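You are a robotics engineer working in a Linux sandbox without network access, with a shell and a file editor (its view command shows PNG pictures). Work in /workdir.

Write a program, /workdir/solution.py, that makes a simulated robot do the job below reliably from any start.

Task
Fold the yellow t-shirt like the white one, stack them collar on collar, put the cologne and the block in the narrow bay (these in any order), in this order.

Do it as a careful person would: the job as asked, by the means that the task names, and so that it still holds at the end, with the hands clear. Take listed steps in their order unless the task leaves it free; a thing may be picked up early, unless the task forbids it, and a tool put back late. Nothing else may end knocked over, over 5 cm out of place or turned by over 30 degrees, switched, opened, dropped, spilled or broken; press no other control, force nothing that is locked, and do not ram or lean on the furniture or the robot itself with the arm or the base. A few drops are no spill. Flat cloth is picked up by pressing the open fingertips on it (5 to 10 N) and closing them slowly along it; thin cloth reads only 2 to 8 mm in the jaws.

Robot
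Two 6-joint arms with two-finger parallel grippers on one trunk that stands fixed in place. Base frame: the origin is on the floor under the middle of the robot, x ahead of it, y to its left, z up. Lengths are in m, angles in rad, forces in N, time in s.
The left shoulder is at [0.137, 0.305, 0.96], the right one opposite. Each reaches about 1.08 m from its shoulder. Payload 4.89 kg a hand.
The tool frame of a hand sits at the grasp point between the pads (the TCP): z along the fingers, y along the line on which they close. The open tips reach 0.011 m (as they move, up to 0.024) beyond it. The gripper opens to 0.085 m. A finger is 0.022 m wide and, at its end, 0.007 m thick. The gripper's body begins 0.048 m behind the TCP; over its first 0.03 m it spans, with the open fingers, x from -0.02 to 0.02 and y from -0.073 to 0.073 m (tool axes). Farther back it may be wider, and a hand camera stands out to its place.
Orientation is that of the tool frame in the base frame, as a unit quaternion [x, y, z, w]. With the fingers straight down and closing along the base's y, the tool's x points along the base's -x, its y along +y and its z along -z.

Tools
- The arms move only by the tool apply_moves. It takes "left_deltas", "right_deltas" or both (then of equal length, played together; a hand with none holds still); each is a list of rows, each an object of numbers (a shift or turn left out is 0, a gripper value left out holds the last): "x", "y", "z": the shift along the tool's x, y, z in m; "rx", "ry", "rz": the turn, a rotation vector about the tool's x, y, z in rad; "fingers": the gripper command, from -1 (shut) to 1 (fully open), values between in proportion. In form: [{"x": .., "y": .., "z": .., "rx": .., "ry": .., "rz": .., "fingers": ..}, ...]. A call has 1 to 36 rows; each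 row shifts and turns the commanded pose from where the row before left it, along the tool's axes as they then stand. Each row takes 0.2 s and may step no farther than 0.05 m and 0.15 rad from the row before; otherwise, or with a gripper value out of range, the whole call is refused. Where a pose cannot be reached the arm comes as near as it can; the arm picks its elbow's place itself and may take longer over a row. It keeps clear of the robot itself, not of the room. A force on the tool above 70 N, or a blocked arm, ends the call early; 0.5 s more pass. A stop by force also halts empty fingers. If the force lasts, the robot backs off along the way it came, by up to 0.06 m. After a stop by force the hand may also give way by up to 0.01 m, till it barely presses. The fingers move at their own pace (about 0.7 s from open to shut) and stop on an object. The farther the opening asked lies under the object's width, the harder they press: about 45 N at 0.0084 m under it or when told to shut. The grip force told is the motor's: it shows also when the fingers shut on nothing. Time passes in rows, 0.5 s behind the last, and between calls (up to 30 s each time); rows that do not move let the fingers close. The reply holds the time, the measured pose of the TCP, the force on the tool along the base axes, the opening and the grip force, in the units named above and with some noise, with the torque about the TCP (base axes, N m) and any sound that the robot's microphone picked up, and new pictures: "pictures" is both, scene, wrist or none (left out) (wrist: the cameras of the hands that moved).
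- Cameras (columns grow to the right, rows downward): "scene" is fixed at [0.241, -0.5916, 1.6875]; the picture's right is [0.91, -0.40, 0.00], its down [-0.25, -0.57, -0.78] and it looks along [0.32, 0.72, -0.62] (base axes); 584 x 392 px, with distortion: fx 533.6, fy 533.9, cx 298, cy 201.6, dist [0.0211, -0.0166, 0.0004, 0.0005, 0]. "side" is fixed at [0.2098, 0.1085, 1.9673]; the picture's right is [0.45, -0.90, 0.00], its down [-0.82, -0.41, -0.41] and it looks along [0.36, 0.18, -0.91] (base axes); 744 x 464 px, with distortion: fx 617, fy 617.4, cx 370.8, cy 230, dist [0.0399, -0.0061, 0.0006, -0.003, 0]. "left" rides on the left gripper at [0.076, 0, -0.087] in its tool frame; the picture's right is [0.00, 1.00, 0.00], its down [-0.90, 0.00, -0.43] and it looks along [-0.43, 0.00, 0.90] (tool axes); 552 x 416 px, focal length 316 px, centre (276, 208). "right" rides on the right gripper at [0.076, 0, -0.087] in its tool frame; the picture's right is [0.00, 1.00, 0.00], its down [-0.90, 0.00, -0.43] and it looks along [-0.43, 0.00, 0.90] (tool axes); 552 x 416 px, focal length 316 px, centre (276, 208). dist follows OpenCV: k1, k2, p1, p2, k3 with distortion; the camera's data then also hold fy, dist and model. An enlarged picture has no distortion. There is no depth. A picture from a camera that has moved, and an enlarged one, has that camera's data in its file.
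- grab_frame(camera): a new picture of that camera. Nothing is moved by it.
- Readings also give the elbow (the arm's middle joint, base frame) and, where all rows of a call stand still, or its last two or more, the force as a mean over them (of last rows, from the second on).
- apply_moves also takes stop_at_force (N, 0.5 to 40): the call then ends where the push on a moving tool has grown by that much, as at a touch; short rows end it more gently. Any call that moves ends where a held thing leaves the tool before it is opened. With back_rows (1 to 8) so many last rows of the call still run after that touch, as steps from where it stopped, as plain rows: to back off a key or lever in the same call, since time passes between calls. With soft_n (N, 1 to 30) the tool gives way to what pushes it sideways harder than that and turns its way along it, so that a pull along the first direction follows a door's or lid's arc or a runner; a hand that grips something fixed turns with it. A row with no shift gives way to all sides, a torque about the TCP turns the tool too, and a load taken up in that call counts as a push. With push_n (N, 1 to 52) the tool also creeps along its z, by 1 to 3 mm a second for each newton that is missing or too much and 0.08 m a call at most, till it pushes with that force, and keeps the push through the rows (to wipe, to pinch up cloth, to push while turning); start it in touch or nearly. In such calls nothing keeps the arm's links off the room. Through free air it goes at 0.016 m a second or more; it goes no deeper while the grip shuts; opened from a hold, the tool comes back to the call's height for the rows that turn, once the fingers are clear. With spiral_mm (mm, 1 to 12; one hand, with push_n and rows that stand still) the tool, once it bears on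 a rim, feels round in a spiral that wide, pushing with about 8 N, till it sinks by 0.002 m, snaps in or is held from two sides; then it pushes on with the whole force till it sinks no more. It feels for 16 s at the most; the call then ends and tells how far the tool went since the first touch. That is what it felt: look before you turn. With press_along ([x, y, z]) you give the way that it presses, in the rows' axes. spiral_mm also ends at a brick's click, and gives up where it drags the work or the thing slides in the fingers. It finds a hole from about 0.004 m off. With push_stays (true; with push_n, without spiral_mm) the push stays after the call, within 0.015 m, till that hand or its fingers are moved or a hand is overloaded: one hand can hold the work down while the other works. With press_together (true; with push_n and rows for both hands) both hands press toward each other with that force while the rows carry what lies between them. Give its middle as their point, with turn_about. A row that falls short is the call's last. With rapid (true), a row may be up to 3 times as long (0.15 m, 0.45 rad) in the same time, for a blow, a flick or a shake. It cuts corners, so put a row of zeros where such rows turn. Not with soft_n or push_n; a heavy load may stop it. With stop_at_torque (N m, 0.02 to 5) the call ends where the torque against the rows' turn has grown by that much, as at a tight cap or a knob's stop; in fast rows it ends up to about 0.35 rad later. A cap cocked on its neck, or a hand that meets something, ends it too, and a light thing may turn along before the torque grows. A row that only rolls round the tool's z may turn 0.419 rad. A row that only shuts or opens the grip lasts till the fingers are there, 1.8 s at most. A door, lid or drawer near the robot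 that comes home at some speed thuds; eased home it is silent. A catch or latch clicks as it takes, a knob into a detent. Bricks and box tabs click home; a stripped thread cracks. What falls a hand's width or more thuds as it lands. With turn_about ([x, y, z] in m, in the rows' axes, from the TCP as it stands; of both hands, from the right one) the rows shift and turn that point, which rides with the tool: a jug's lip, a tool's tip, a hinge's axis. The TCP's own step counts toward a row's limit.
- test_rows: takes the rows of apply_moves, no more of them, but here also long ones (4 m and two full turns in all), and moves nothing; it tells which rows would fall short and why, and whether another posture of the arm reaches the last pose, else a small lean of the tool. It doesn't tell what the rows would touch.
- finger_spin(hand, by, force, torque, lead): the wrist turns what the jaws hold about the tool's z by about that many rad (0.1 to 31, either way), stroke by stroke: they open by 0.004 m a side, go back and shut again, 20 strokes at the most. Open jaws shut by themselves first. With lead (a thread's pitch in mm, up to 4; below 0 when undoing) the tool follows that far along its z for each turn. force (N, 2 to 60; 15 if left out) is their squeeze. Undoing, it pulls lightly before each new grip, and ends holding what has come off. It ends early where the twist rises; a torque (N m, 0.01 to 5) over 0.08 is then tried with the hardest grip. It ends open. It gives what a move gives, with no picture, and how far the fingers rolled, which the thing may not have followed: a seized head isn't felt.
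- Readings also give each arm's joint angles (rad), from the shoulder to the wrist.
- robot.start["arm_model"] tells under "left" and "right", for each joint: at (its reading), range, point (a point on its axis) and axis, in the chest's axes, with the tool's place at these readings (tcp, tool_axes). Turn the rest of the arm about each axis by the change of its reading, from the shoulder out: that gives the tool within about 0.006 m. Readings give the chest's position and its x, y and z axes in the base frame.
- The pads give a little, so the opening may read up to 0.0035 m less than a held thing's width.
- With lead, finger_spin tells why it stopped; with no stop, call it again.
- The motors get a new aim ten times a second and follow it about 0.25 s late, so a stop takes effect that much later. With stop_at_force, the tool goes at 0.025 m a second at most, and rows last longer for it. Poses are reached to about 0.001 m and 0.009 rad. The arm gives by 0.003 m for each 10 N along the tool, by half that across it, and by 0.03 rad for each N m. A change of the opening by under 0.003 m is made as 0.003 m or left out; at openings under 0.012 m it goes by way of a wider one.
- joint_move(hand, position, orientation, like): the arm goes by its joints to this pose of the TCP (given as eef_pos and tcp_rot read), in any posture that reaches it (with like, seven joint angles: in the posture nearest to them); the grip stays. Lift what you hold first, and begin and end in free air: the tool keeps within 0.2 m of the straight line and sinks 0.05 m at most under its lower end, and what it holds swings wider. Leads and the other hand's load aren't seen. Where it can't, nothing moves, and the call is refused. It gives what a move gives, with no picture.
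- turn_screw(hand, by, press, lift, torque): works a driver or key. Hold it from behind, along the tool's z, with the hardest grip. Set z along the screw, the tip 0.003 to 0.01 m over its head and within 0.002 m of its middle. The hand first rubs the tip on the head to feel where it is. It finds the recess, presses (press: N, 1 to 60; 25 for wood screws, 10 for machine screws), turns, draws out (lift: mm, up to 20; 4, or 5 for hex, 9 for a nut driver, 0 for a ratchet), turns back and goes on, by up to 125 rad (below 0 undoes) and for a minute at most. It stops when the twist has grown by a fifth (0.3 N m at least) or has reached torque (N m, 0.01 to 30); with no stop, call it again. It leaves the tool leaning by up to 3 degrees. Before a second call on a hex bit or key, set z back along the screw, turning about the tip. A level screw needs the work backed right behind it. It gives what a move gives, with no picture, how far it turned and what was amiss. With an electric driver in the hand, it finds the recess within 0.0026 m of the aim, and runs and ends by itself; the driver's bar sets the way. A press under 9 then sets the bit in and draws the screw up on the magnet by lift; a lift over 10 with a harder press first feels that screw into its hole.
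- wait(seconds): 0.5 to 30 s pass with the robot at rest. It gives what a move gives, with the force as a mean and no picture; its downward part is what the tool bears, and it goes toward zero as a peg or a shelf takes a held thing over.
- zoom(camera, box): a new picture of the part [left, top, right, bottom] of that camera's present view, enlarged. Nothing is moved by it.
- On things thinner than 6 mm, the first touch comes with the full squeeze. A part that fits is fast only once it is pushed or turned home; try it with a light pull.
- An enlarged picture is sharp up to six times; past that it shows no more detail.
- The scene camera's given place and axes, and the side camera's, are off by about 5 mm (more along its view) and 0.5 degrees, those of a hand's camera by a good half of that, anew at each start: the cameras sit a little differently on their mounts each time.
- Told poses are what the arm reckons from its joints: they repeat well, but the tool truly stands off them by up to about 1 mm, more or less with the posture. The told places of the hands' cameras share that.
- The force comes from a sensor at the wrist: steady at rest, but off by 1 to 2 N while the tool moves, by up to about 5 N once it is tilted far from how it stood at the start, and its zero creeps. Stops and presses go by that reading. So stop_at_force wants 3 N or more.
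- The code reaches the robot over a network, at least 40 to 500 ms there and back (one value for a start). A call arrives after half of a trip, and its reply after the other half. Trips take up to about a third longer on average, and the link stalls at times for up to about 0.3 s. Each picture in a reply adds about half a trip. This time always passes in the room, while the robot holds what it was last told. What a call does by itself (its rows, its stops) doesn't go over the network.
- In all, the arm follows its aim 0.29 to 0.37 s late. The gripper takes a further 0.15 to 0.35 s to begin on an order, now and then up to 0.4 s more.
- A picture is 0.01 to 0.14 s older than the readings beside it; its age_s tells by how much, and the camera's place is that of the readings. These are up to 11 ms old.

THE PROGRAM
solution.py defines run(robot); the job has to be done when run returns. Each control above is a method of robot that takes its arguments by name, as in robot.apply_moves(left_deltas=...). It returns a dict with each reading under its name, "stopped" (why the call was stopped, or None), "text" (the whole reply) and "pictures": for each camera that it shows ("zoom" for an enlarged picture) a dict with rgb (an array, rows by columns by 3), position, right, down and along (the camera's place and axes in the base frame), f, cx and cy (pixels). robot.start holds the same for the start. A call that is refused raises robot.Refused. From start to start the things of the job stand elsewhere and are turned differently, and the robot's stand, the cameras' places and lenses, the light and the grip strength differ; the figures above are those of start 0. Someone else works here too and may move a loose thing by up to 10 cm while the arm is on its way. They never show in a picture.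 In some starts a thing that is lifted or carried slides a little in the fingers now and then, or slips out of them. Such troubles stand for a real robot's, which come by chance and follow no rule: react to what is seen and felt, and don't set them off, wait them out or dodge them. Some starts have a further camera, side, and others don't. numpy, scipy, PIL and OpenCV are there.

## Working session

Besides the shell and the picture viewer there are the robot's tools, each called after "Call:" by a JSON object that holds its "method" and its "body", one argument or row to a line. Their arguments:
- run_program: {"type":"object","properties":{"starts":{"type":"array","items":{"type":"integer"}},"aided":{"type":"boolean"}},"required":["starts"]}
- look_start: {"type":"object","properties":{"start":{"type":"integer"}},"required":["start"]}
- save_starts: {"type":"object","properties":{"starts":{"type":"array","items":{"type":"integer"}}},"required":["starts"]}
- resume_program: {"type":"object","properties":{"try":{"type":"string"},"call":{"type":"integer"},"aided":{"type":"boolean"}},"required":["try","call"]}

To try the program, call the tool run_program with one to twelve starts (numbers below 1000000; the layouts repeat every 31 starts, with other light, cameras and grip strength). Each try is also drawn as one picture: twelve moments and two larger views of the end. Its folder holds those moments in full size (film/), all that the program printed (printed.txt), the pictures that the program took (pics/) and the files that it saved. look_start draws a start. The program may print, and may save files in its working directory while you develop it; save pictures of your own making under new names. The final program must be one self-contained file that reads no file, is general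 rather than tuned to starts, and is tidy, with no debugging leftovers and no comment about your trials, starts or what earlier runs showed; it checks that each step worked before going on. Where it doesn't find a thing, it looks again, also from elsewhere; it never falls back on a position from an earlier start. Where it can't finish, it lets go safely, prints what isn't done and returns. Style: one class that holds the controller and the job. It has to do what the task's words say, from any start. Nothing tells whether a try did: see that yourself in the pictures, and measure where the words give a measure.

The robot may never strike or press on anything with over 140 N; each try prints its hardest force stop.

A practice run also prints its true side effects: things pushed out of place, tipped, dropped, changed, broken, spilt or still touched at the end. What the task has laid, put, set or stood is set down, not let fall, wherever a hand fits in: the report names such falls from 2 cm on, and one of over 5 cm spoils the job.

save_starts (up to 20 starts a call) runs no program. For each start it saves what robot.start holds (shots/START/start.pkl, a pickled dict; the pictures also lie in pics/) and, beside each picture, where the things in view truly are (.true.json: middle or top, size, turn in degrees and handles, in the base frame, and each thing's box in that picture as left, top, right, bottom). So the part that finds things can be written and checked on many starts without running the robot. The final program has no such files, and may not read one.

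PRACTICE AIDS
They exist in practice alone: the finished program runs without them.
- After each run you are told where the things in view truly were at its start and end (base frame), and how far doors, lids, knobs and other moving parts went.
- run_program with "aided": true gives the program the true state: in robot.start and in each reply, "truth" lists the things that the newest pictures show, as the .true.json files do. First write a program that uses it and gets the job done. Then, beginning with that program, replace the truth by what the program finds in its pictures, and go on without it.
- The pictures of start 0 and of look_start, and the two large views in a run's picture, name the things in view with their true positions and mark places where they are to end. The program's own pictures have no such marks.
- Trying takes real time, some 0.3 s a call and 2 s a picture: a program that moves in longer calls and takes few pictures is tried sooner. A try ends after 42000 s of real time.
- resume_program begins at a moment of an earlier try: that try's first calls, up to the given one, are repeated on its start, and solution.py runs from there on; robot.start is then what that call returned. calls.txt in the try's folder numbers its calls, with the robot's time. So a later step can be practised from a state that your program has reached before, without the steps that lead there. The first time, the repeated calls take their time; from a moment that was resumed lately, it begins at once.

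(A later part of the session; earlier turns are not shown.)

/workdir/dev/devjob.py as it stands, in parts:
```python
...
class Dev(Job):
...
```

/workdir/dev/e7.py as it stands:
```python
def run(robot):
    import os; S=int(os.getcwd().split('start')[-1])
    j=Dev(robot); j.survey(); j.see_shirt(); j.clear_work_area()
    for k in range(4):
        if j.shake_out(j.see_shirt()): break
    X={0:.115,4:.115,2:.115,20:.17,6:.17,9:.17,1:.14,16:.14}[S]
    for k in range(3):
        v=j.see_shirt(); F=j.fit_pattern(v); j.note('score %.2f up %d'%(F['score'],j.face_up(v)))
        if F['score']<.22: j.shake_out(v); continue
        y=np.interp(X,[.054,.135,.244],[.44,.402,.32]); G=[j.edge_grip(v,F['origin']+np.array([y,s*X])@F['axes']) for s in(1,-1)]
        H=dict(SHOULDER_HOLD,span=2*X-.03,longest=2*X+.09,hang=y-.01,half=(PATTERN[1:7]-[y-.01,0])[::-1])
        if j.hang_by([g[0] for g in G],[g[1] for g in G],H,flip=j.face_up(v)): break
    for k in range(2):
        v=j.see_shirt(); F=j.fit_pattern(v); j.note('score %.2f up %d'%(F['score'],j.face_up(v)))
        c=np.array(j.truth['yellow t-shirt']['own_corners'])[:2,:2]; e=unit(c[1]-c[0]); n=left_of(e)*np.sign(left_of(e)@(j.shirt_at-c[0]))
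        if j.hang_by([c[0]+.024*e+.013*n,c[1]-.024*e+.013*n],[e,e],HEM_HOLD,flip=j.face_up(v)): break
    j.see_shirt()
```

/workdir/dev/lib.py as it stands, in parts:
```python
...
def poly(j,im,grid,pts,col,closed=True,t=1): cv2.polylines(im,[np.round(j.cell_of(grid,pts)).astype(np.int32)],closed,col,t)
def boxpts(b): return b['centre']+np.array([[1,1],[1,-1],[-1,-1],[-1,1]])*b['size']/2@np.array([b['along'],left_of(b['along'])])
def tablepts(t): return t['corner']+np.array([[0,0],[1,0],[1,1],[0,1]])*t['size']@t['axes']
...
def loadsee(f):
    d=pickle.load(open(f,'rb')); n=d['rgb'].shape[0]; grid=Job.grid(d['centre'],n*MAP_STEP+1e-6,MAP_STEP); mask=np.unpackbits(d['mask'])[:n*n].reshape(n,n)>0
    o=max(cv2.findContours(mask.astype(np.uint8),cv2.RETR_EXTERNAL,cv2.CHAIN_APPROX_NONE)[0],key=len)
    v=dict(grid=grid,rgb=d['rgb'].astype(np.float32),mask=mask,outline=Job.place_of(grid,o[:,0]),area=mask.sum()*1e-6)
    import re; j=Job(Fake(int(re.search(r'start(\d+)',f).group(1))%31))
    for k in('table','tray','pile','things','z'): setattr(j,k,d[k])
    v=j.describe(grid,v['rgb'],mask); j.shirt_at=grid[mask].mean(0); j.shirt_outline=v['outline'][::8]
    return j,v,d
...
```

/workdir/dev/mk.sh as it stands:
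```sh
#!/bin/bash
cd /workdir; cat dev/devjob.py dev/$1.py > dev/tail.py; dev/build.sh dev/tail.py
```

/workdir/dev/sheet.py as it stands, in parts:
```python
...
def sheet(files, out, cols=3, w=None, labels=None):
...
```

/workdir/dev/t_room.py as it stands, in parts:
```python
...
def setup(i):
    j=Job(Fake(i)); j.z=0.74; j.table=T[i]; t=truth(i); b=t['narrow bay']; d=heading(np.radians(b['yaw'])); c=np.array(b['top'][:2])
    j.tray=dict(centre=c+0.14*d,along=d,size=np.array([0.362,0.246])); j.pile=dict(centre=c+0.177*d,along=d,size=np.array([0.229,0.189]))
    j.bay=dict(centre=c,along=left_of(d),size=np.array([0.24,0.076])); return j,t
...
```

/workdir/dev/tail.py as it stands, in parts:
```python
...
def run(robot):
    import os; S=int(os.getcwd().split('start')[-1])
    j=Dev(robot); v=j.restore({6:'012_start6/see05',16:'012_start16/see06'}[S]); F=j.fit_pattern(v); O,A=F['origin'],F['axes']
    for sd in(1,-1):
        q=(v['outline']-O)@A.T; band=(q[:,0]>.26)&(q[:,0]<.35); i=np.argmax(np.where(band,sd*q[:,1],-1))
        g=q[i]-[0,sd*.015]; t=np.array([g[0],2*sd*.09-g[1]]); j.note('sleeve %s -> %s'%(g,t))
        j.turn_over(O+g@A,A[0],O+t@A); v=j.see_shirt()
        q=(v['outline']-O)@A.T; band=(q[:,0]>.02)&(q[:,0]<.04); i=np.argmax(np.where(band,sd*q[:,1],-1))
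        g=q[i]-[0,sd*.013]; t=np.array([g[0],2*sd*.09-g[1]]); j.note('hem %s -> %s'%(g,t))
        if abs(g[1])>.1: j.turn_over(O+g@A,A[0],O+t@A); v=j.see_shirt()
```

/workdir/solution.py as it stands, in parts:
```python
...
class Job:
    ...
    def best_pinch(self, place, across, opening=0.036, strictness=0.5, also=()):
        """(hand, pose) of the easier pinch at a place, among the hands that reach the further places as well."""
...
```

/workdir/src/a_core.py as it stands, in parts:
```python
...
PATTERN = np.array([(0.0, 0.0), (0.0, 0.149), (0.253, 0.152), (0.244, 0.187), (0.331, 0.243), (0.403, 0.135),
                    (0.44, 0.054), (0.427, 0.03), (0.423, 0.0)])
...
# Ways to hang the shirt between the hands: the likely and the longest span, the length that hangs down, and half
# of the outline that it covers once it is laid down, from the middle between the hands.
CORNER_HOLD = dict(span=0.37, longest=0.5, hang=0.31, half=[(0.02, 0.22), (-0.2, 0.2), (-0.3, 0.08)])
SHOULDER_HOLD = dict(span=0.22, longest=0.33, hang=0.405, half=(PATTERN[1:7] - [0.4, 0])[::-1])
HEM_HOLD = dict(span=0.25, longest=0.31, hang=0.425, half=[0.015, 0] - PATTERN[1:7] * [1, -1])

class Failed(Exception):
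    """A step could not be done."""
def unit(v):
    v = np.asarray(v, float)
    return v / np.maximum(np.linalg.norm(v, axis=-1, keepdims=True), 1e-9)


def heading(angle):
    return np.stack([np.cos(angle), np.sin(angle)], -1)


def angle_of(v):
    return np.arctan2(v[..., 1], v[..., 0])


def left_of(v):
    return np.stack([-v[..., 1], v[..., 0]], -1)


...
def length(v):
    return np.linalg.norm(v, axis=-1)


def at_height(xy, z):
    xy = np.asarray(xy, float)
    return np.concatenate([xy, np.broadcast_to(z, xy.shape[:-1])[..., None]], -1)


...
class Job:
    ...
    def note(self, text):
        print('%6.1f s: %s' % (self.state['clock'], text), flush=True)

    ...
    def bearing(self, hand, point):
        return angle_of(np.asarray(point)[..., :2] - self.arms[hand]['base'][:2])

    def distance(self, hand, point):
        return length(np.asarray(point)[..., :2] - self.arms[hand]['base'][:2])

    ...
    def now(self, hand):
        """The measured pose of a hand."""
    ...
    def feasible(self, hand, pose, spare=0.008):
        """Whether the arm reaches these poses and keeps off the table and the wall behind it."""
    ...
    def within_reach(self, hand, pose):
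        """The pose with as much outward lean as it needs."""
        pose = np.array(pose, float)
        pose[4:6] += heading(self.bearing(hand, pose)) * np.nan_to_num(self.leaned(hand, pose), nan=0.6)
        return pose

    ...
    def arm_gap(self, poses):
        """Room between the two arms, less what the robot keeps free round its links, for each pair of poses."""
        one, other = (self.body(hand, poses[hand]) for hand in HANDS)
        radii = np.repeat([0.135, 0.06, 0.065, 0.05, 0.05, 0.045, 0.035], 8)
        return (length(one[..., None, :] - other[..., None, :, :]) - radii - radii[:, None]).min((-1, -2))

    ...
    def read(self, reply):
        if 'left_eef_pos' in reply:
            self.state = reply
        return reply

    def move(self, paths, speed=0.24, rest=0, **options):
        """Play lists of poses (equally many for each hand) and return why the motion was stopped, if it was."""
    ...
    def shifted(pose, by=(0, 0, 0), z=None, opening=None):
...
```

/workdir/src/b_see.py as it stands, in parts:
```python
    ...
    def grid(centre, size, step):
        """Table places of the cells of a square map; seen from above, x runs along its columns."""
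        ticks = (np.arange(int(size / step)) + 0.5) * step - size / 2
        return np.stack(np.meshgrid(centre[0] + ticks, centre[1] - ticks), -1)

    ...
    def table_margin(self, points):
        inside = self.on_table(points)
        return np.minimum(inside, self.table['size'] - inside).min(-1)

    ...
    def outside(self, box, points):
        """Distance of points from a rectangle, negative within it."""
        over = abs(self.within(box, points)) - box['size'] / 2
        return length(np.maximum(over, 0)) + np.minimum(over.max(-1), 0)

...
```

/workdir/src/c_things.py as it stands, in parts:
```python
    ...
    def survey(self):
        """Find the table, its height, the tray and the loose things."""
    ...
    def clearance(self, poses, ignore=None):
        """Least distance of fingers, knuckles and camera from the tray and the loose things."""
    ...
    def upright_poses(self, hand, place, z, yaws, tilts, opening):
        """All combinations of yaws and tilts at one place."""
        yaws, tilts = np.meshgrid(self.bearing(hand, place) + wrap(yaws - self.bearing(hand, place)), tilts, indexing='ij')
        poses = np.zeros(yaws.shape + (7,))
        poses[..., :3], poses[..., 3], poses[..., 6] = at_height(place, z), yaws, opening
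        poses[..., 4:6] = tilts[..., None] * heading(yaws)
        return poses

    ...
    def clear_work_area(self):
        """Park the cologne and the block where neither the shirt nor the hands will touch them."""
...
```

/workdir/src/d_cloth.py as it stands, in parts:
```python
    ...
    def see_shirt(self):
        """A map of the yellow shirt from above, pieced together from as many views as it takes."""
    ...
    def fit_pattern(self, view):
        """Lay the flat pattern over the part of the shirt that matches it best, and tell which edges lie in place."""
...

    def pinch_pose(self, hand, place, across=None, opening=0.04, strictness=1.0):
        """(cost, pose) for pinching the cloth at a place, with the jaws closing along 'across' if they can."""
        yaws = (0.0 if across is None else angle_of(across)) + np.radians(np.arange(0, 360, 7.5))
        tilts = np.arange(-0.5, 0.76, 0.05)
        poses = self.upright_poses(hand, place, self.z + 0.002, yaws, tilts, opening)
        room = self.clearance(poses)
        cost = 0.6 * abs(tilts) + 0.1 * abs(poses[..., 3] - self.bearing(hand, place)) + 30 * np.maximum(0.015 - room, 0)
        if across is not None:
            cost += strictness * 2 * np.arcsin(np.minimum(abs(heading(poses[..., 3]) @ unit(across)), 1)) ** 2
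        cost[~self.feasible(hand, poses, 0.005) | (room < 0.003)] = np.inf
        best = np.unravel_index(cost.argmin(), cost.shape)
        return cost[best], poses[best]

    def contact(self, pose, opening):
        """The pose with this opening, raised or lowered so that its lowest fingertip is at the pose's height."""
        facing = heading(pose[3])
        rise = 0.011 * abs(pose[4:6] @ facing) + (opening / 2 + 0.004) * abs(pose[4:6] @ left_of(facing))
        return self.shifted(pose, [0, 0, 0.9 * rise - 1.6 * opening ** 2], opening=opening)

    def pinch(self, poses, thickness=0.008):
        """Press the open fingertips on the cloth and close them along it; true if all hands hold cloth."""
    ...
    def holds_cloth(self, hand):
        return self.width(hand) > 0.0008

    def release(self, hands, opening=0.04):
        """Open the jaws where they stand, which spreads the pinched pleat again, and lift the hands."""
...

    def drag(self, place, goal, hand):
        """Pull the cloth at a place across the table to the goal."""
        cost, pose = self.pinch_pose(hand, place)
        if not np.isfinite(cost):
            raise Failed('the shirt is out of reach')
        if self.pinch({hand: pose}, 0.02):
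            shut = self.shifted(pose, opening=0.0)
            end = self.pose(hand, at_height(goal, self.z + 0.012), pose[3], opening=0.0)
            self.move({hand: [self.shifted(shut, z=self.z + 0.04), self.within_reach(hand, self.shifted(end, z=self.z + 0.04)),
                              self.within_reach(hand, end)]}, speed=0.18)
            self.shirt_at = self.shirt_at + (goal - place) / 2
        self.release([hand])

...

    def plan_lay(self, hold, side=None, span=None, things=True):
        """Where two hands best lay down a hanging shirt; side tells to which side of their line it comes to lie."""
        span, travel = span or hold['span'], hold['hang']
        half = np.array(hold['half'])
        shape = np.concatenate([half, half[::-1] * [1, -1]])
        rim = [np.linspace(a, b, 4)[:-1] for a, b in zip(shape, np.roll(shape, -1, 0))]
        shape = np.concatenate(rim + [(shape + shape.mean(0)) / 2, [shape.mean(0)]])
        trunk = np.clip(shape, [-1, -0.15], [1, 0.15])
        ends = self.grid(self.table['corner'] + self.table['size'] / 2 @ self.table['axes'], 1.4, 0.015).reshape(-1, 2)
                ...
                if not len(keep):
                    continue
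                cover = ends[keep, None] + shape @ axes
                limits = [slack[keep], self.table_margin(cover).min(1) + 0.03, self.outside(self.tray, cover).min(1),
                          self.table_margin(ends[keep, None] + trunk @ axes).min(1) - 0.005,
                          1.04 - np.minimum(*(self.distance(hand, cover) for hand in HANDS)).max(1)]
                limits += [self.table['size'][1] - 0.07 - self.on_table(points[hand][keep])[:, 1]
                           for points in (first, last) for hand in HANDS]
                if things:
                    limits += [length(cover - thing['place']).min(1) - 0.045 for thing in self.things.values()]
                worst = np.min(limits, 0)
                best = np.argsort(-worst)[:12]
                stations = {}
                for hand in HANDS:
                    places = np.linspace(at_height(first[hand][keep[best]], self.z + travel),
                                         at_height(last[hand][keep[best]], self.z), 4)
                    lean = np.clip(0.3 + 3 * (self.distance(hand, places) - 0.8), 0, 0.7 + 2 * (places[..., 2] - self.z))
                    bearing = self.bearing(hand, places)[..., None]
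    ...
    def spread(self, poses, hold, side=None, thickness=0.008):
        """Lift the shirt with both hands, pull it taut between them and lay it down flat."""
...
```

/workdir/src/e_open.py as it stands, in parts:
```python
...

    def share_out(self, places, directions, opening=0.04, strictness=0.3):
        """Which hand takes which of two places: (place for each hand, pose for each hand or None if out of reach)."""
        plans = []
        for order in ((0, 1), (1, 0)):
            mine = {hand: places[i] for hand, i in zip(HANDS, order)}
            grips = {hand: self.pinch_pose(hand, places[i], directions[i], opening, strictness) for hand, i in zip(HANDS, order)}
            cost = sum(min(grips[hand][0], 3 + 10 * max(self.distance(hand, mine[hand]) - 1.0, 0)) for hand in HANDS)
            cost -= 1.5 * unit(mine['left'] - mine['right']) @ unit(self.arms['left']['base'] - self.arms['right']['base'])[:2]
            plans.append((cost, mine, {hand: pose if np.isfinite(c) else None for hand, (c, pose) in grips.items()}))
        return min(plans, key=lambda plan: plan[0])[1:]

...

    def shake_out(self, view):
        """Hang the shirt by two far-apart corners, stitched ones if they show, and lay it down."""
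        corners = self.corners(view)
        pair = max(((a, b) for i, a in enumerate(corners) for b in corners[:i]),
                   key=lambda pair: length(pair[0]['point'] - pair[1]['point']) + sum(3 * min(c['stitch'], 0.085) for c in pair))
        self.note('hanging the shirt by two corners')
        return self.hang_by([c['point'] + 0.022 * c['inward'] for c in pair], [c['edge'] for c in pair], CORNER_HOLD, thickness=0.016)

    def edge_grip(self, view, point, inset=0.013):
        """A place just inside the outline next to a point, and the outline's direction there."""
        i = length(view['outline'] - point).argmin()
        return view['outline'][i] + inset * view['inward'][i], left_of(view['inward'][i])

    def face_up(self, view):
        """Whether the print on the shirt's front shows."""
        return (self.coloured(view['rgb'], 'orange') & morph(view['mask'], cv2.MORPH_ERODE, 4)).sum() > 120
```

View /workdir/view/a.png

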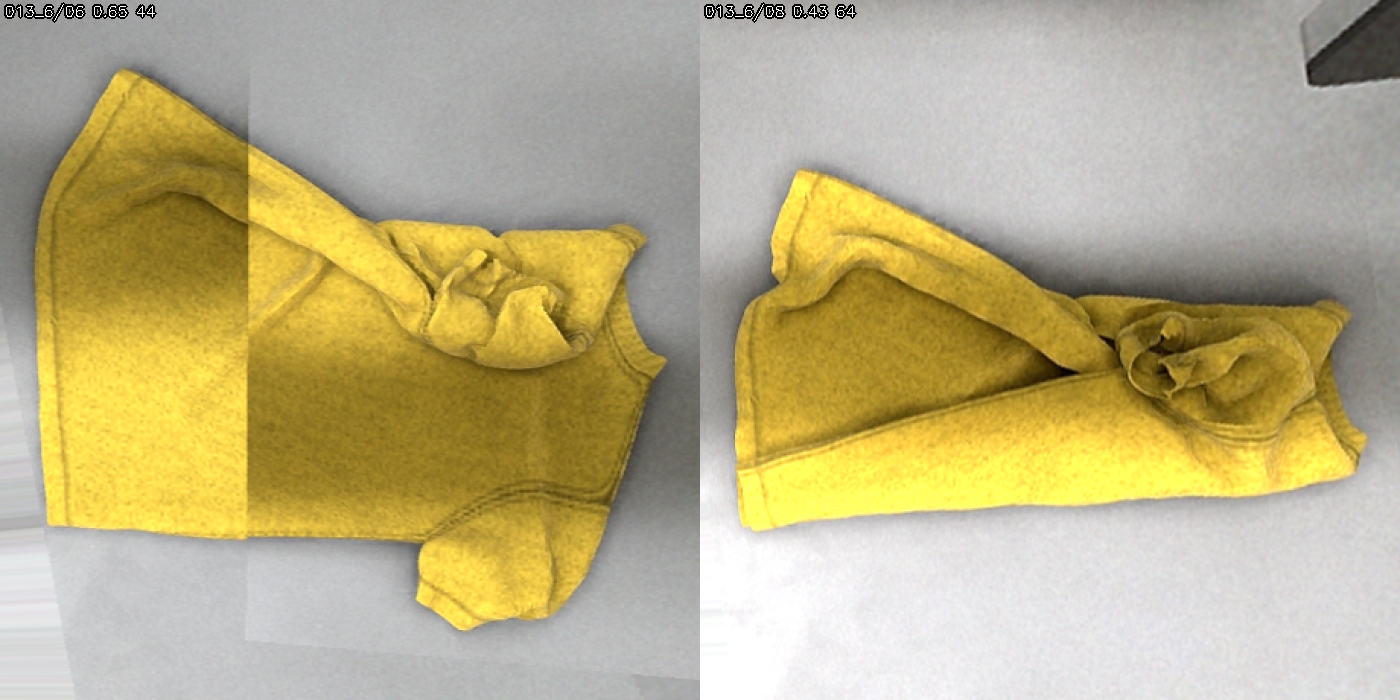

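```bash
cd /workdir; python3 - <<'EOF'
s=open('src/d_cloth.py').read()
s=s.replace("""                if things:
                    limits +=""","""                limits += [1.04 - self.distance(hand, ends[keep] + along * axes[0] + aside * across[hand])
                           for hand in HANDS for along, aside in hold['next']]
                if things:
                    limits +=""")
open('src/d_cloth.py','w').write(s)
s=open('src/a_core.py').read()
s=s.replace("""# of the outline that it covers once it is laid down, from the middle between the hands.
CORNER_HOLD = dict(span=0.37, longest=0.5, hang=0.31, half=[(0.02, 0.22), (-0.2, 0.2), (-0.3, 0.08)])
SHOULDER_HOLD = dict(span=0.22, longest=0.33, hang=0.405, half=(PATTERN[1:7] - [0.4, 0])[::-1])
HEM_HOLD = dict(span=0.25, longest=0.31, hang=0.425, half=[0.015, 0] - PATTERN[1:7] * [1, -1])""",
"""# of the outline that it covers once it is laid down, from the middle between the hands; each hand should then
# still reach the places 'next', given on its own side.
CORNER_HOLD = dict(span=0.37, longest=0.5, hang=0.31, half=[(0.02, 0.22), (-0.2, 0.2), (-0.3, 0.08)], next=[(-0.28, -0.05)])
SHOULDER_HOLD = dict(span=0.28, longest=0.4, hang=0.385, half=(PATTERN[1:7] - [0.38, 0])[::-1], next=[])
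HEM_HOLD = dict(span=0.25, longest=0.31, hang=0.425, half=[0.015, 0] - PATTERN[1:7] * [1, -1], next=[])""")
open('src/a_core.py','w').write(s)
EOF
cd dev; cat > t_plan2.py <<'EOF'
from t_room import *
ims=[];labs=[]
for i in range(31):
    j,t=setup(i); out=[]
    g=j.grid([0.8,0.05],1.4,0.005); im=np.full(g.shape[:2]+(3,),30,np.uint8)
    im[(j.distance('left',g)<1.05)&(j.distance('right',g)<1.05)&(j.table_margin(g)>0)]=70
    poly(j,im,g,tablepts(j.table),(200,200,200)); poly(j,im,g,boxpts(j.tray),(200,200,0))
    for sd in(1,-1):
        p=j.plan_lay(CORNER_HOLD,sd); out.append('%3.0f'%(1000*p['slack'])); poly(j,im,g,p['cover'][:18],(0,255,255) if sd==1 else (255,0,255))
    print('%2d'%i,' '.join(out),end='\n' if i%8==7 else ' | ')
    if i in(0,1,20,2,11,9,4,6,19,15): ims.append(im); labs.append(str(i))
sheet(ims,'/workdir/view/a.png',5,labels=labs)
EOF
python3 t_plan2.py
```

```text
 0  39  37 |  1  32  31 |  2  25  -3 |  3  35  33 |  4  39  40 |  5  11  10 |  6  50  45 |  7  11   8
 8  33  30 |  9  36  20 | 10  14  13 | 11  13 -15 | 12  64  35 | 13  13   9 | 14  12   9 | 15  35  17
16  46  42 | 17  13   9 | 18  40  38 | 19   9  11 | 20  38  36 | 21  55  16 | 22  13  11 | 23  20  15
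24  31  15 | 25  36  33 | 26  30  32 | 27  37  30 | 28  45  17 | 29  33  30 | 30  -7  -3 | 
```

View /workdir/view/a.png

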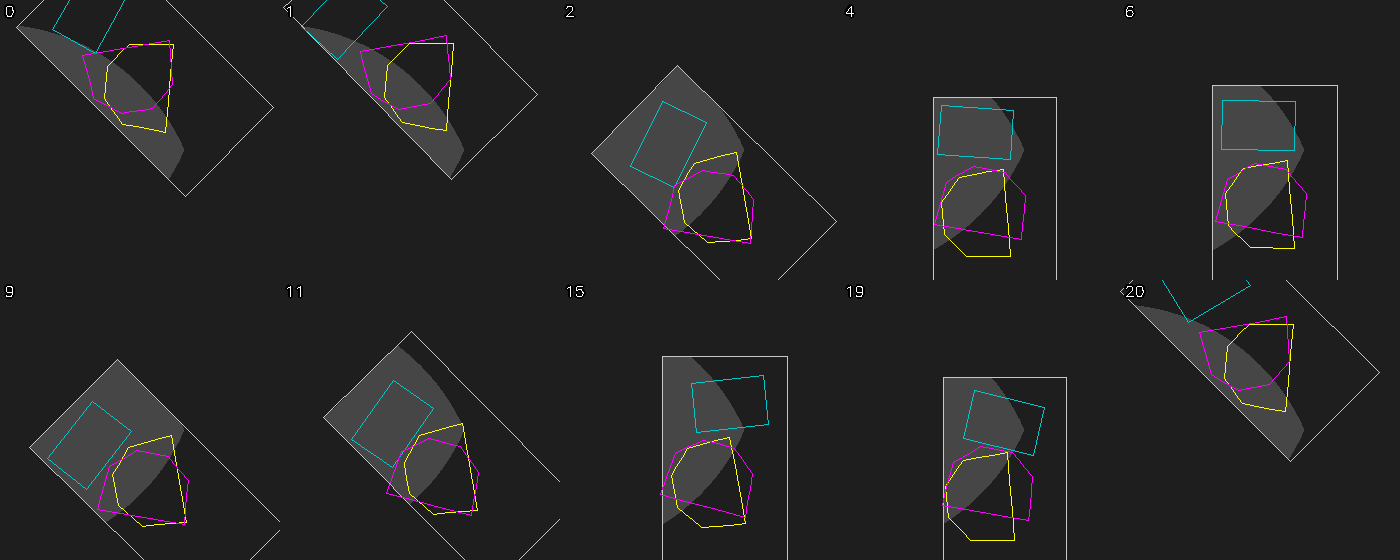

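```bash
cd /workdir; cat runs/012_start2/log.txt | cut -c1-170 | head -30; cat runs/012_start9/log.txt | cut -c1-150 | head -16; cat runs/012_start1/log.txt | cut -c1-150 | head -24
```

```text
   21|  17 the table is 0.740 m high
   29|  24   see01 area 0.0352 (0.24, 0.813) call 13
   29|  25 parking the cologne
   52|  44 parking the block
   82|  70   see02 area 0.0351 (0.24, 0.813) call 36
   82|  70 hanging the shirt by two corners
  102| 331   pinch l z6 t0.6 w4 F-0 r z4 t0.0 w4 F4
  112| 516 the shirt hangs 0.38 m wide
  126| 632   see03 area 0.0934 (0.61, 0.778) call 50
  126| 632 score 0.28 up 1
  126| 632 pulling the shirt within reach of the left hand
  146| 791   pinch r z2 t0.0 w4 F2
  153| 849   see04 area 0.0816 (0.55, 0.774) call 58
  153| 849 score 0.20 up 1
  153| 849 hanging the shirt by two corners
  176|1074   pinch l z3 t0.2 w3 F2 r z6 t0.0 w4 F2
  182|1157 the shirt hangs 0.47 m wide
  200|1266   see05 area 0.0820 (0.55, 0.779) call 72
  200|1266 score 0.29 up 1
  200|1266 pulling the shirt within reach of the left hand
  214|1364   pinch r z2 t0.0 w4 F3
  221|1411   see06 area 0.0729 (0.5, 0.78) call 80
  221|1411 score 0.18 up 1
  228|1415   off by 0.143 left at [ 0.855 -0.242  0.753 -0.827  0.339 -0.368  0.036]
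  228|1415   off by 0.130 right at [ 1.032 -0.117  0.755 -0.434  0.59  -0.273  0.036]
  235|1420   pinch l z102 t0.9 w0 F-2 r z122 t0.6 w0 F0
  242|1426   see07 area 0.0730 (0.5, 0.78) call 88
  242|1426 score 0.19 up 1
  249|1430   off by 0.177 left at [ 0.855 -0.242  0.753 -0.827  0.339 -0.368  0.036]
  249|1430   off by 0.136 right at [ 1.032 -0.117  0.755 -0.434  0.59  -0.273  0.036]
   17|  13 the table is 0.741 m high
   24|  21   see01 area 0.0351 (0.24, 0.813) call 12
   24|  22 parking the cologne
   45|  38 parking the block
   74|  63   see02 area 0.0352 (0.24, 0.813) call 35
   74|  63 hanging the shirt by two corners
   74|  63 pulling the shirt within reach of the left hand
   83| 156   pinch r z5 t0.0 w4 F5
   90| 228   see03 area 0.0350 (0.24, 0.81) call 43
   90| 228 hanging the shirt by two corners
  104| 379   pinch l z5 t0.3 w4 F2 r z4 t0.0 w4 F3
  110| 473 the shirt hangs 0.27 m wide
  126| 647   see04 area 0.0883 (0.6, 0.775) call 57
  126| 647 score 0.29 up 1
  142| 819   pinch l z7 t0.3 w4 F4 r z6 t0.0 w4 F5
  146| 901 the shirt hangs 0.24 m wide
   17|  13 the table is 0.740 m high
   23|  20   see01 area 0.0349 (0.24, 0.813) call 12
   23|  21 parking the cologne
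   37|  33 STOP stopped in row 9 (left hand): the held thing left the tool; the commanded pose is now the measured one
   46|  38 parking the cologne
   69|  58 parking the block
   98|  84   see02 area 0.0349 (0.24, 0.813) call 46
   98|  84 hanging the shirt by two corners
  118| 334   pinch l z5 t0.0 w4 F2 r z8 t0.5 w4 F4
  126| 467 the shirt hangs 0.38 m wide
  142| 603   see03 area 0.0915 (0.63, 0.773) call 60
  142| 603 score 0.28 up 1
  142| 603 pulling the shirt within reach of the right hand
  156| 720   pinch l z3 t0.0 w4 F2
  166| 778   see04 area 0.0708 (0.49, 0.781) call 71
  166| 778 score 0.17 up 1
  166| 778 hanging the shirt by two corners
  181| 912   pinch l z7 t0.0 w5 F3 r z7 t0.3 w4 F2
  188|1016 the shirt hangs 0.45 m wide
  204|1148   see05 area 0.0942 (0.63, 0.772) call 85
  204|1148 score 0.37 up 1
  204|1148 pulling the shirt within reach of the right hand
  218|1246   pinch l z3 t0.0 w4 F2
  228|1300   see06 area 0.0762 (0.52, 0.776) call 96
```

```bash
cd /workdir; python3 - <<'EOF'
s=open('src/d_cloth.py').read()
a=s.index("    def pinch_pose(self"); b=s.index("    def contact(self")
s=s[:a]+'''    def pinch_pose(self, hand, place, across=None, opening=0.036, strictness=1.0, lean=(0.0, 0.0), beside=None):
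        """(cost, pose) for pinching cloth, if possible with the jaws closing along 'across' and with this lean."""
        yaws = (0.0 if across is None else angle_of(across)) + np.radians(np.arange(0, 360, 7.5))
        poses = self.upright_poses(hand, place, self.z + 0.002, yaws, np.arange(-0.6, 0.76, 0.05), opening).reshape(-1, 7)
        room = self.clearance(poses)
        cost = 0.6 * length(poses[:, 4:6] - lean) + 0.1 * abs(poses[:, 3] - self.bearing(hand, place))
        cost += 30 * np.maximum(0.015 - room, 0)
        if across is not None:
            cost += strictness * 2 * np.arcsin(np.minimum(abs(heading(poses[:, 3]) @ unit(across)), 1)) ** 2
        good = self.feasible(hand, poses, 0.005) & (room >= 0.003)
        if beside and good.any():
            cost[good] += 40 * np.maximum(0.01 - self.arm_gap({**beside, hand: poses[good]}), 0)
        cost[~good] = np.inf
        return cost.min(), poses[cost.argmin()]

'''+s[b:]
a=s.index("    def drag(self"); b=s.index("    def plan_lay(self")
s=s[:a]+'''    def best_pinch(self, place, across, also=(), **options):
        """(hand, pose) of the easier pinch at a place, among the hands that reach the further places as well."""
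        plans = []
        for hand in HANDS:
            cost, pose = self.pinch_pose(hand, place, across, **options)
            cost += sum(10 * max(self.distance(hand, other) - 1.0, 0) for other in also) + self.distance(hand, place)
            plans.append((cost, hand, pose))
        cost, hand, pose = min(plans, key=lambda plan: plan[0])
        if not np.isfinite(cost):
            raise Failed('a part of the shirt is out of reach')
        return hand, pose

    def drag(self, place, goal, thickness=0.016, height=0.025):
        """Pull the cloth at a place across the table to the goal."""
        hand, pose = self.best_pinch(place, left_of(goal - place), [goal], strictness=0.3)
        if self.pinch({hand: pose}, thickness):
            shut = self.shifted(self.now(hand), opening=0.0)
            end = self.within_reach(hand, self.pose(hand, at_height(goal, self.z + 0.004), pose[3], opening=0.0))
            self.move({hand: [self.shifted(shut, z=self.z + height), self.shifted(end, z=self.z + height),
                              self.contact(end, 0.0)]}, speed=0.18)
            self.shirt_at = self.shirt_at + goal - place
        self.release([hand])

    def bring_within_reach(self, view, places):
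        """Pull the whole shirt by its leading edge until each hand can reach its place of it."""
        shifts = self.grid((0.0, 0.0), 0.9, 0.015).reshape(-1, 2)
        moved = view['outline'][::8] + shifts[:, None]
        cost = length(shifts) + 4 * np.maximum(-0.02 - self.table_margin(moved).min(1), 0)
        cost += 4 * np.maximum(0.02 - self.outside(self.tray, moved).min(1), 0)
        for thing in self.things.values():
            cost += 4 * np.maximum(0.06 - length(moved - thing['place']).min(1), 0)
        for hand, place in places.items():
            cost += 5 * np.maximum(self.distance(hand, place + shifts) - 0.99, 0)
        shift = shifts[cost.argmin()]
        offsets, way = view['outline'] - self.shirt_at, unit(shift)
        leading = np.where(self.table_margin(view['outline'] + shift) > 0, offsets @ way - abs(offsets @ left_of(way)), -1)
        place = view['outline'][leading.argmax()] + 0.022 * view['inward'][leading.argmax()]
        self.note('pulling the shirt within reach of both hands')
        self.drag(place, place + shift + 0.015 * way, 0.03)

'''+s[b:]
open('src/d_cloth.py','w').write(s)
s=open('src/e_open.py').read()
a=s.index("    def share_out(self"); b=s.index("    def shake_out(self")
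s=s[:a]+'''    def share_out(self, places, directions, strictness=0.3):
        """Which hand takes which of two places: (place for each hand, pose for each hand or None if out of reach)."""
        plans = []
        for order in ((0, 1), (1, 0)):
            mine, poses, costs = {hand: places[i] for hand, i in zip(HANDS, order)}, {}, {}
            for hand, i in 2 * list(zip(HANDS, order)):
                others = {other: pose for other, pose in poses.items() if other != hand and np.isfinite(costs[other])}
                costs[hand], poses[hand] = self.pinch_pose(hand, places[i], directions[i], strictness=strictness, beside=others)
            cost = sum(min(costs[hand], 3 + 10 * max(self.distance(hand, mine[hand]) - 1.0, 0)) for hand in HANDS)
            cost -= 1.5 * unit(mine['left'] - mine['right']) @ unit(self.arms['left']['base'] - self.arms['right']['base'])[:2]
            good = np.isfinite(sum(costs.values())) and self.arm_gap(poses) > -0.005
            plans.append((cost + 2 * (not good), mine, poses if good else None))
        return min(plans, key=lambda plan: plan[0])[1:]

    def hang_by(self, view, places, directions, hold, flip=None, thickness=0.008):
        """Spread the shirt from two places, or first bring them within reach; true if it was spread."""
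        mine, poses = self.share_out(places, directions)
        if poses is None:
            self.bring_within_reach(view, mine)
            return False
        side = np.sign(left_of(sum(places) / 2 - self.shirt_at) @ (mine['left'] - mine['right']))
        return self.spread(poses, hold, 1 if flip is None else int(-side if flip else side), thickness)

'''+s[b:]
s=s.replace("return self.hang_by([c['point']","return self.hang_by(view, [c['point']")
s+='''
    def hang_by_shoulders(self, view, fit, across=0.15):
        """Hang the shirt by its shoulders and lay it on its front."""
        along = np.interp(across, PATTERN[6:3:-1, 1], PATTERN[6:3:-1, 0])
        grips = [self.edge_grip(view, fit['origin'] + np.array([along, side * across]) @ fit['axes']) for side in (1, -1)]
        self.note('hanging the shirt by its shoulders')
        return self.hang_by(view, *zip(*grips), SHOULDER_HOLD, flip=self.face_up(view))

    def stretch_sleeves(self, view, fit):
        """Pull both sleeves outward until they are taut."""
        inside = (view['outline'] - fit['origin']) @ fit['axes'].T
        band = abs(inside[:, 0] - 0.305) < 0.035
        grips = [self.edge_grip(view, view['outline'][np.where(band, side * inside[:, 1], -1).argmax()]) for side in (1, -1)]
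        mine, poses = self.share_out(*zip(*grips))
        if poses is None:
            return False
        self.note('stretching the sleeves')
        if self.pinch(poses, 0.02):
            outward = dict(zip(HANDS, unit(mine['left'] - mine['right']) * [[1], [-1]]))
            pull = (0.49 - length(mine['left'] - mine['right'])) / 2
            self.move({hand: [self.shifted(self.now(hand), [0, 0, 0.02])] for hand in HANDS})
            self.move({hand: [self.shifted(self.now(hand), pull * outward[hand])] for hand in HANDS}, stop_at_force=3.0)
            self.note('the sleeves span %.2f m' % length(self.now('left')[:2] - self.now('right')[:2]))
            self.move({hand: [self.contact(self.shifted(self.now(hand), -0.003 * outward[hand], self.z + 0.003), 0.0)] for hand in HANDS})
        self.release(HANDS)
        return True
'''
open('src/e_open.py','w').write(s)
EOF
cat > src/f_fold.py <<'EOF'

    # ---------------------------------------------------------------- folding

    def arc(self, hand, goal, height, level, trail):
        """Poses that carry pinched cloth over to a goal and end there with the fingers trailing."""
        start = self.now(hand)
        way = unit(goal - start[:2])
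        ends = np.array([[*goal, self.z + level, start[3], *(-way * tilt), 0.0] for tilt in np.linspace(trail, 0, 10)])
        good = self.feasible(hand, ends)
        end = ends[good.argmax()] if good.any() else self.within_reach(hand, ends[-1])
        return [self.shifted(start + (1 - np.cos(angle)) / 2 * (end - start), [0, 0, (height - level / 2) * np.sin(angle)],
                             opening=0.0) for angle in np.linspace(0, np.pi, 7)[1:]]

    def turn_flap(self, place, way, reach, level, square=False, wipe=0.0, spare=0.02):
        """Pinch a flap at a place and turn it over the crease that lies 'reach' from there; true if it was held."""
        goal = place + way * (reach + np.sqrt(max((reach - spare) ** 2 - (level - 0.015) ** 2, 0)))
        hand, pose = self.best_pinch(place, way if square else left_of(way), [goal], strictness=0.6,
                                     lean=0.0 * way if square else 0.4 * way)
        held = self.pinch({hand: pose}, 0.016)
        if not held:
            self.release([hand])
            return False
        self.move({hand: self.arc(hand, goal, 0.88 * reach, level, 0.9)}, speed=0.18)
        held, end = self.holds_cloth(hand), self.shifted(self.now(hand), opening=0.03)
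        self.note('  turned %s: jaws %.0f lean %.2f -> %.2f' % (hand, np.degrees(np.arcsin(abs(heading(pose[3]) @ way))), pose[4:6] @ way, end[4:6] @ way))
        if wipe:
            self.move({hand: [end, end, self.shifted(end, wipe * way), self.shifted(end, [*(wipe * way), 0.07])]}, speed=0.12)
        else:
            self.move({hand: [end, end, self.shifted(end, [*(0.02 * way), 0.02]), self.shifted(end, [*(0.02 * way), 0.07])]})
        self.move({}) if False else None
        return held
EOF
sed -i '/self.move({}) if False/d' src/f_fold.py
cat > dev/e9.py <<'EOF'
def run(robot):
    import os; S=int(os.getcwd().split('start')[-1])
    j=Dev(robot); j.survey(); j.see_shirt(); j.clear_work_area()
    k=[0,1,20,5,2,9,12,4,6,16,19,29].index(S); X=[.135,.15,.165][k%3]
    for _ in range(4):
        if j.shake_out(j.see_shirt()): break
    for _ in range(3):
        v=j.see_shirt(); F=j.fit_pattern(v); j.note('score %.2f up %d'%(F['score'],j.face_up(v)))
        if F['score']<.2: j.shake_out(v); continue
        if j.hang_by_shoulders(v,F,X): break
    v=j.see_shirt(); F=j.fit_pattern(v); j.note('score %.2f up %d'%(F['score'],j.face_up(v)))
    if F['score']<.35 or v['area']<.115:
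        j.hang_by_shoulders(v,F,X); v=j.see_shirt(); F=j.fit_pattern(v)
    j.stretch_sleeves(v,F); v=j.see_shirt(); F=j.fit_pattern(v); O,A=F['origin'],F['axes']
    for n,sd in enumerate((1,-1)):
        var=(k+2*n)%4; j.note('variant %d'%var)
        g=j.edge_grip(v,O+np.array([.283,sd*.212])@A,0.016 if var%2 else 0.013)[0]; q=(g-O)@A.T; j.note('sleeve %s'%q)
        j.turn_flap(g,-sd*A[1],abs(q[1])-.092,[.045,.045,.02,.02][var],square=var%2,wipe=[0,0,.04,.04][var],spare=[.02,.02,.03,.02][var]); v=j.see_shirt()
EOF
dev/mk.sh e9; cd dev; python3 - <<'EOF'
from lib import *
j,v,d=loadsee('/workdir/runs/012_start6/see05.pkl'); F=j.fit_pattern(v)
j.note=print
def fake(*a,**k): raise SystemExit('ok')
j.pinch=lambda poses,*a: (print(poses),False)[1]; j.release=lambda *a:None; j.spread=lambda *a: print(a[0],a[2])
t=time.time(); j.stretch_sleeves(v,F); print(time.time()-t); j.hang_by_shoulders(v,F); j.shake_out(v)
j.bring_within_reach(v,{'left':F['origin']+np.array([.4,-.15])@F['axes']})
j.turn_flap(F['origin']+np.array([.28,.2])@F['axes'],-F['axes'][1],.11,.04)
print(np.array(j.arc('right',np.array([.8,-.3]),.1,.04,.9)))
EOF
```

```text
stretching the sleeves
{'left': array([ 0.961, -0.072,  0.741,  2.021,  0.261, -0.54 ,  0.036]), 'right': array([ 0.928, -0.469,  0.741,  1.339,  0.   ,  0.   ,  0.036])}
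0.5045137405395508
hanging the shirt by its shoulders
pulling the shirt within reach of both hands
{'right': array([ 0.653, -0.138,  0.741, -0.296,  0.   , -0.   ,  0.036])}
hanging the shirt by two corners
{'left': array([ 0.654, -0.135,  0.741, -0.295,  0.   , -0.   ,  0.036]), 'right': array([ 0.93 , -0.46 ,  0.741,  0.838,  0.   ,  0.   ,  0.036])} 1
pulling the shirt within reach of both hands
{'right': array([ 0.812, -0.138,  0.741,  1.637, -0.   ,  0.   ,  0.036])}
{'right': array([ 0.914, -0.064,  0.741,  1.592, -0.001,  0.05 ,  0.036])}
[[ 0.366 -0.678  1.09  -0.002 -0.032 -0.025  0.   ]
 [ 0.451 -0.604  1.066 -0.002 -0.115 -0.097  0.   ]
 [ 0.567 -0.502  1.004 -0.002 -0.227 -0.196  0.   ]
 [ 0.684 -0.401  0.921 -0.002 -0.34  -0.295  0.   ]
 [ 0.769 -0.327  0.839 -0.002 -0.422 -0.367  0.   ]
 [ 0.8   -0.3    0.779 -0.002 -0.453 -0.394  0.   ]]
```

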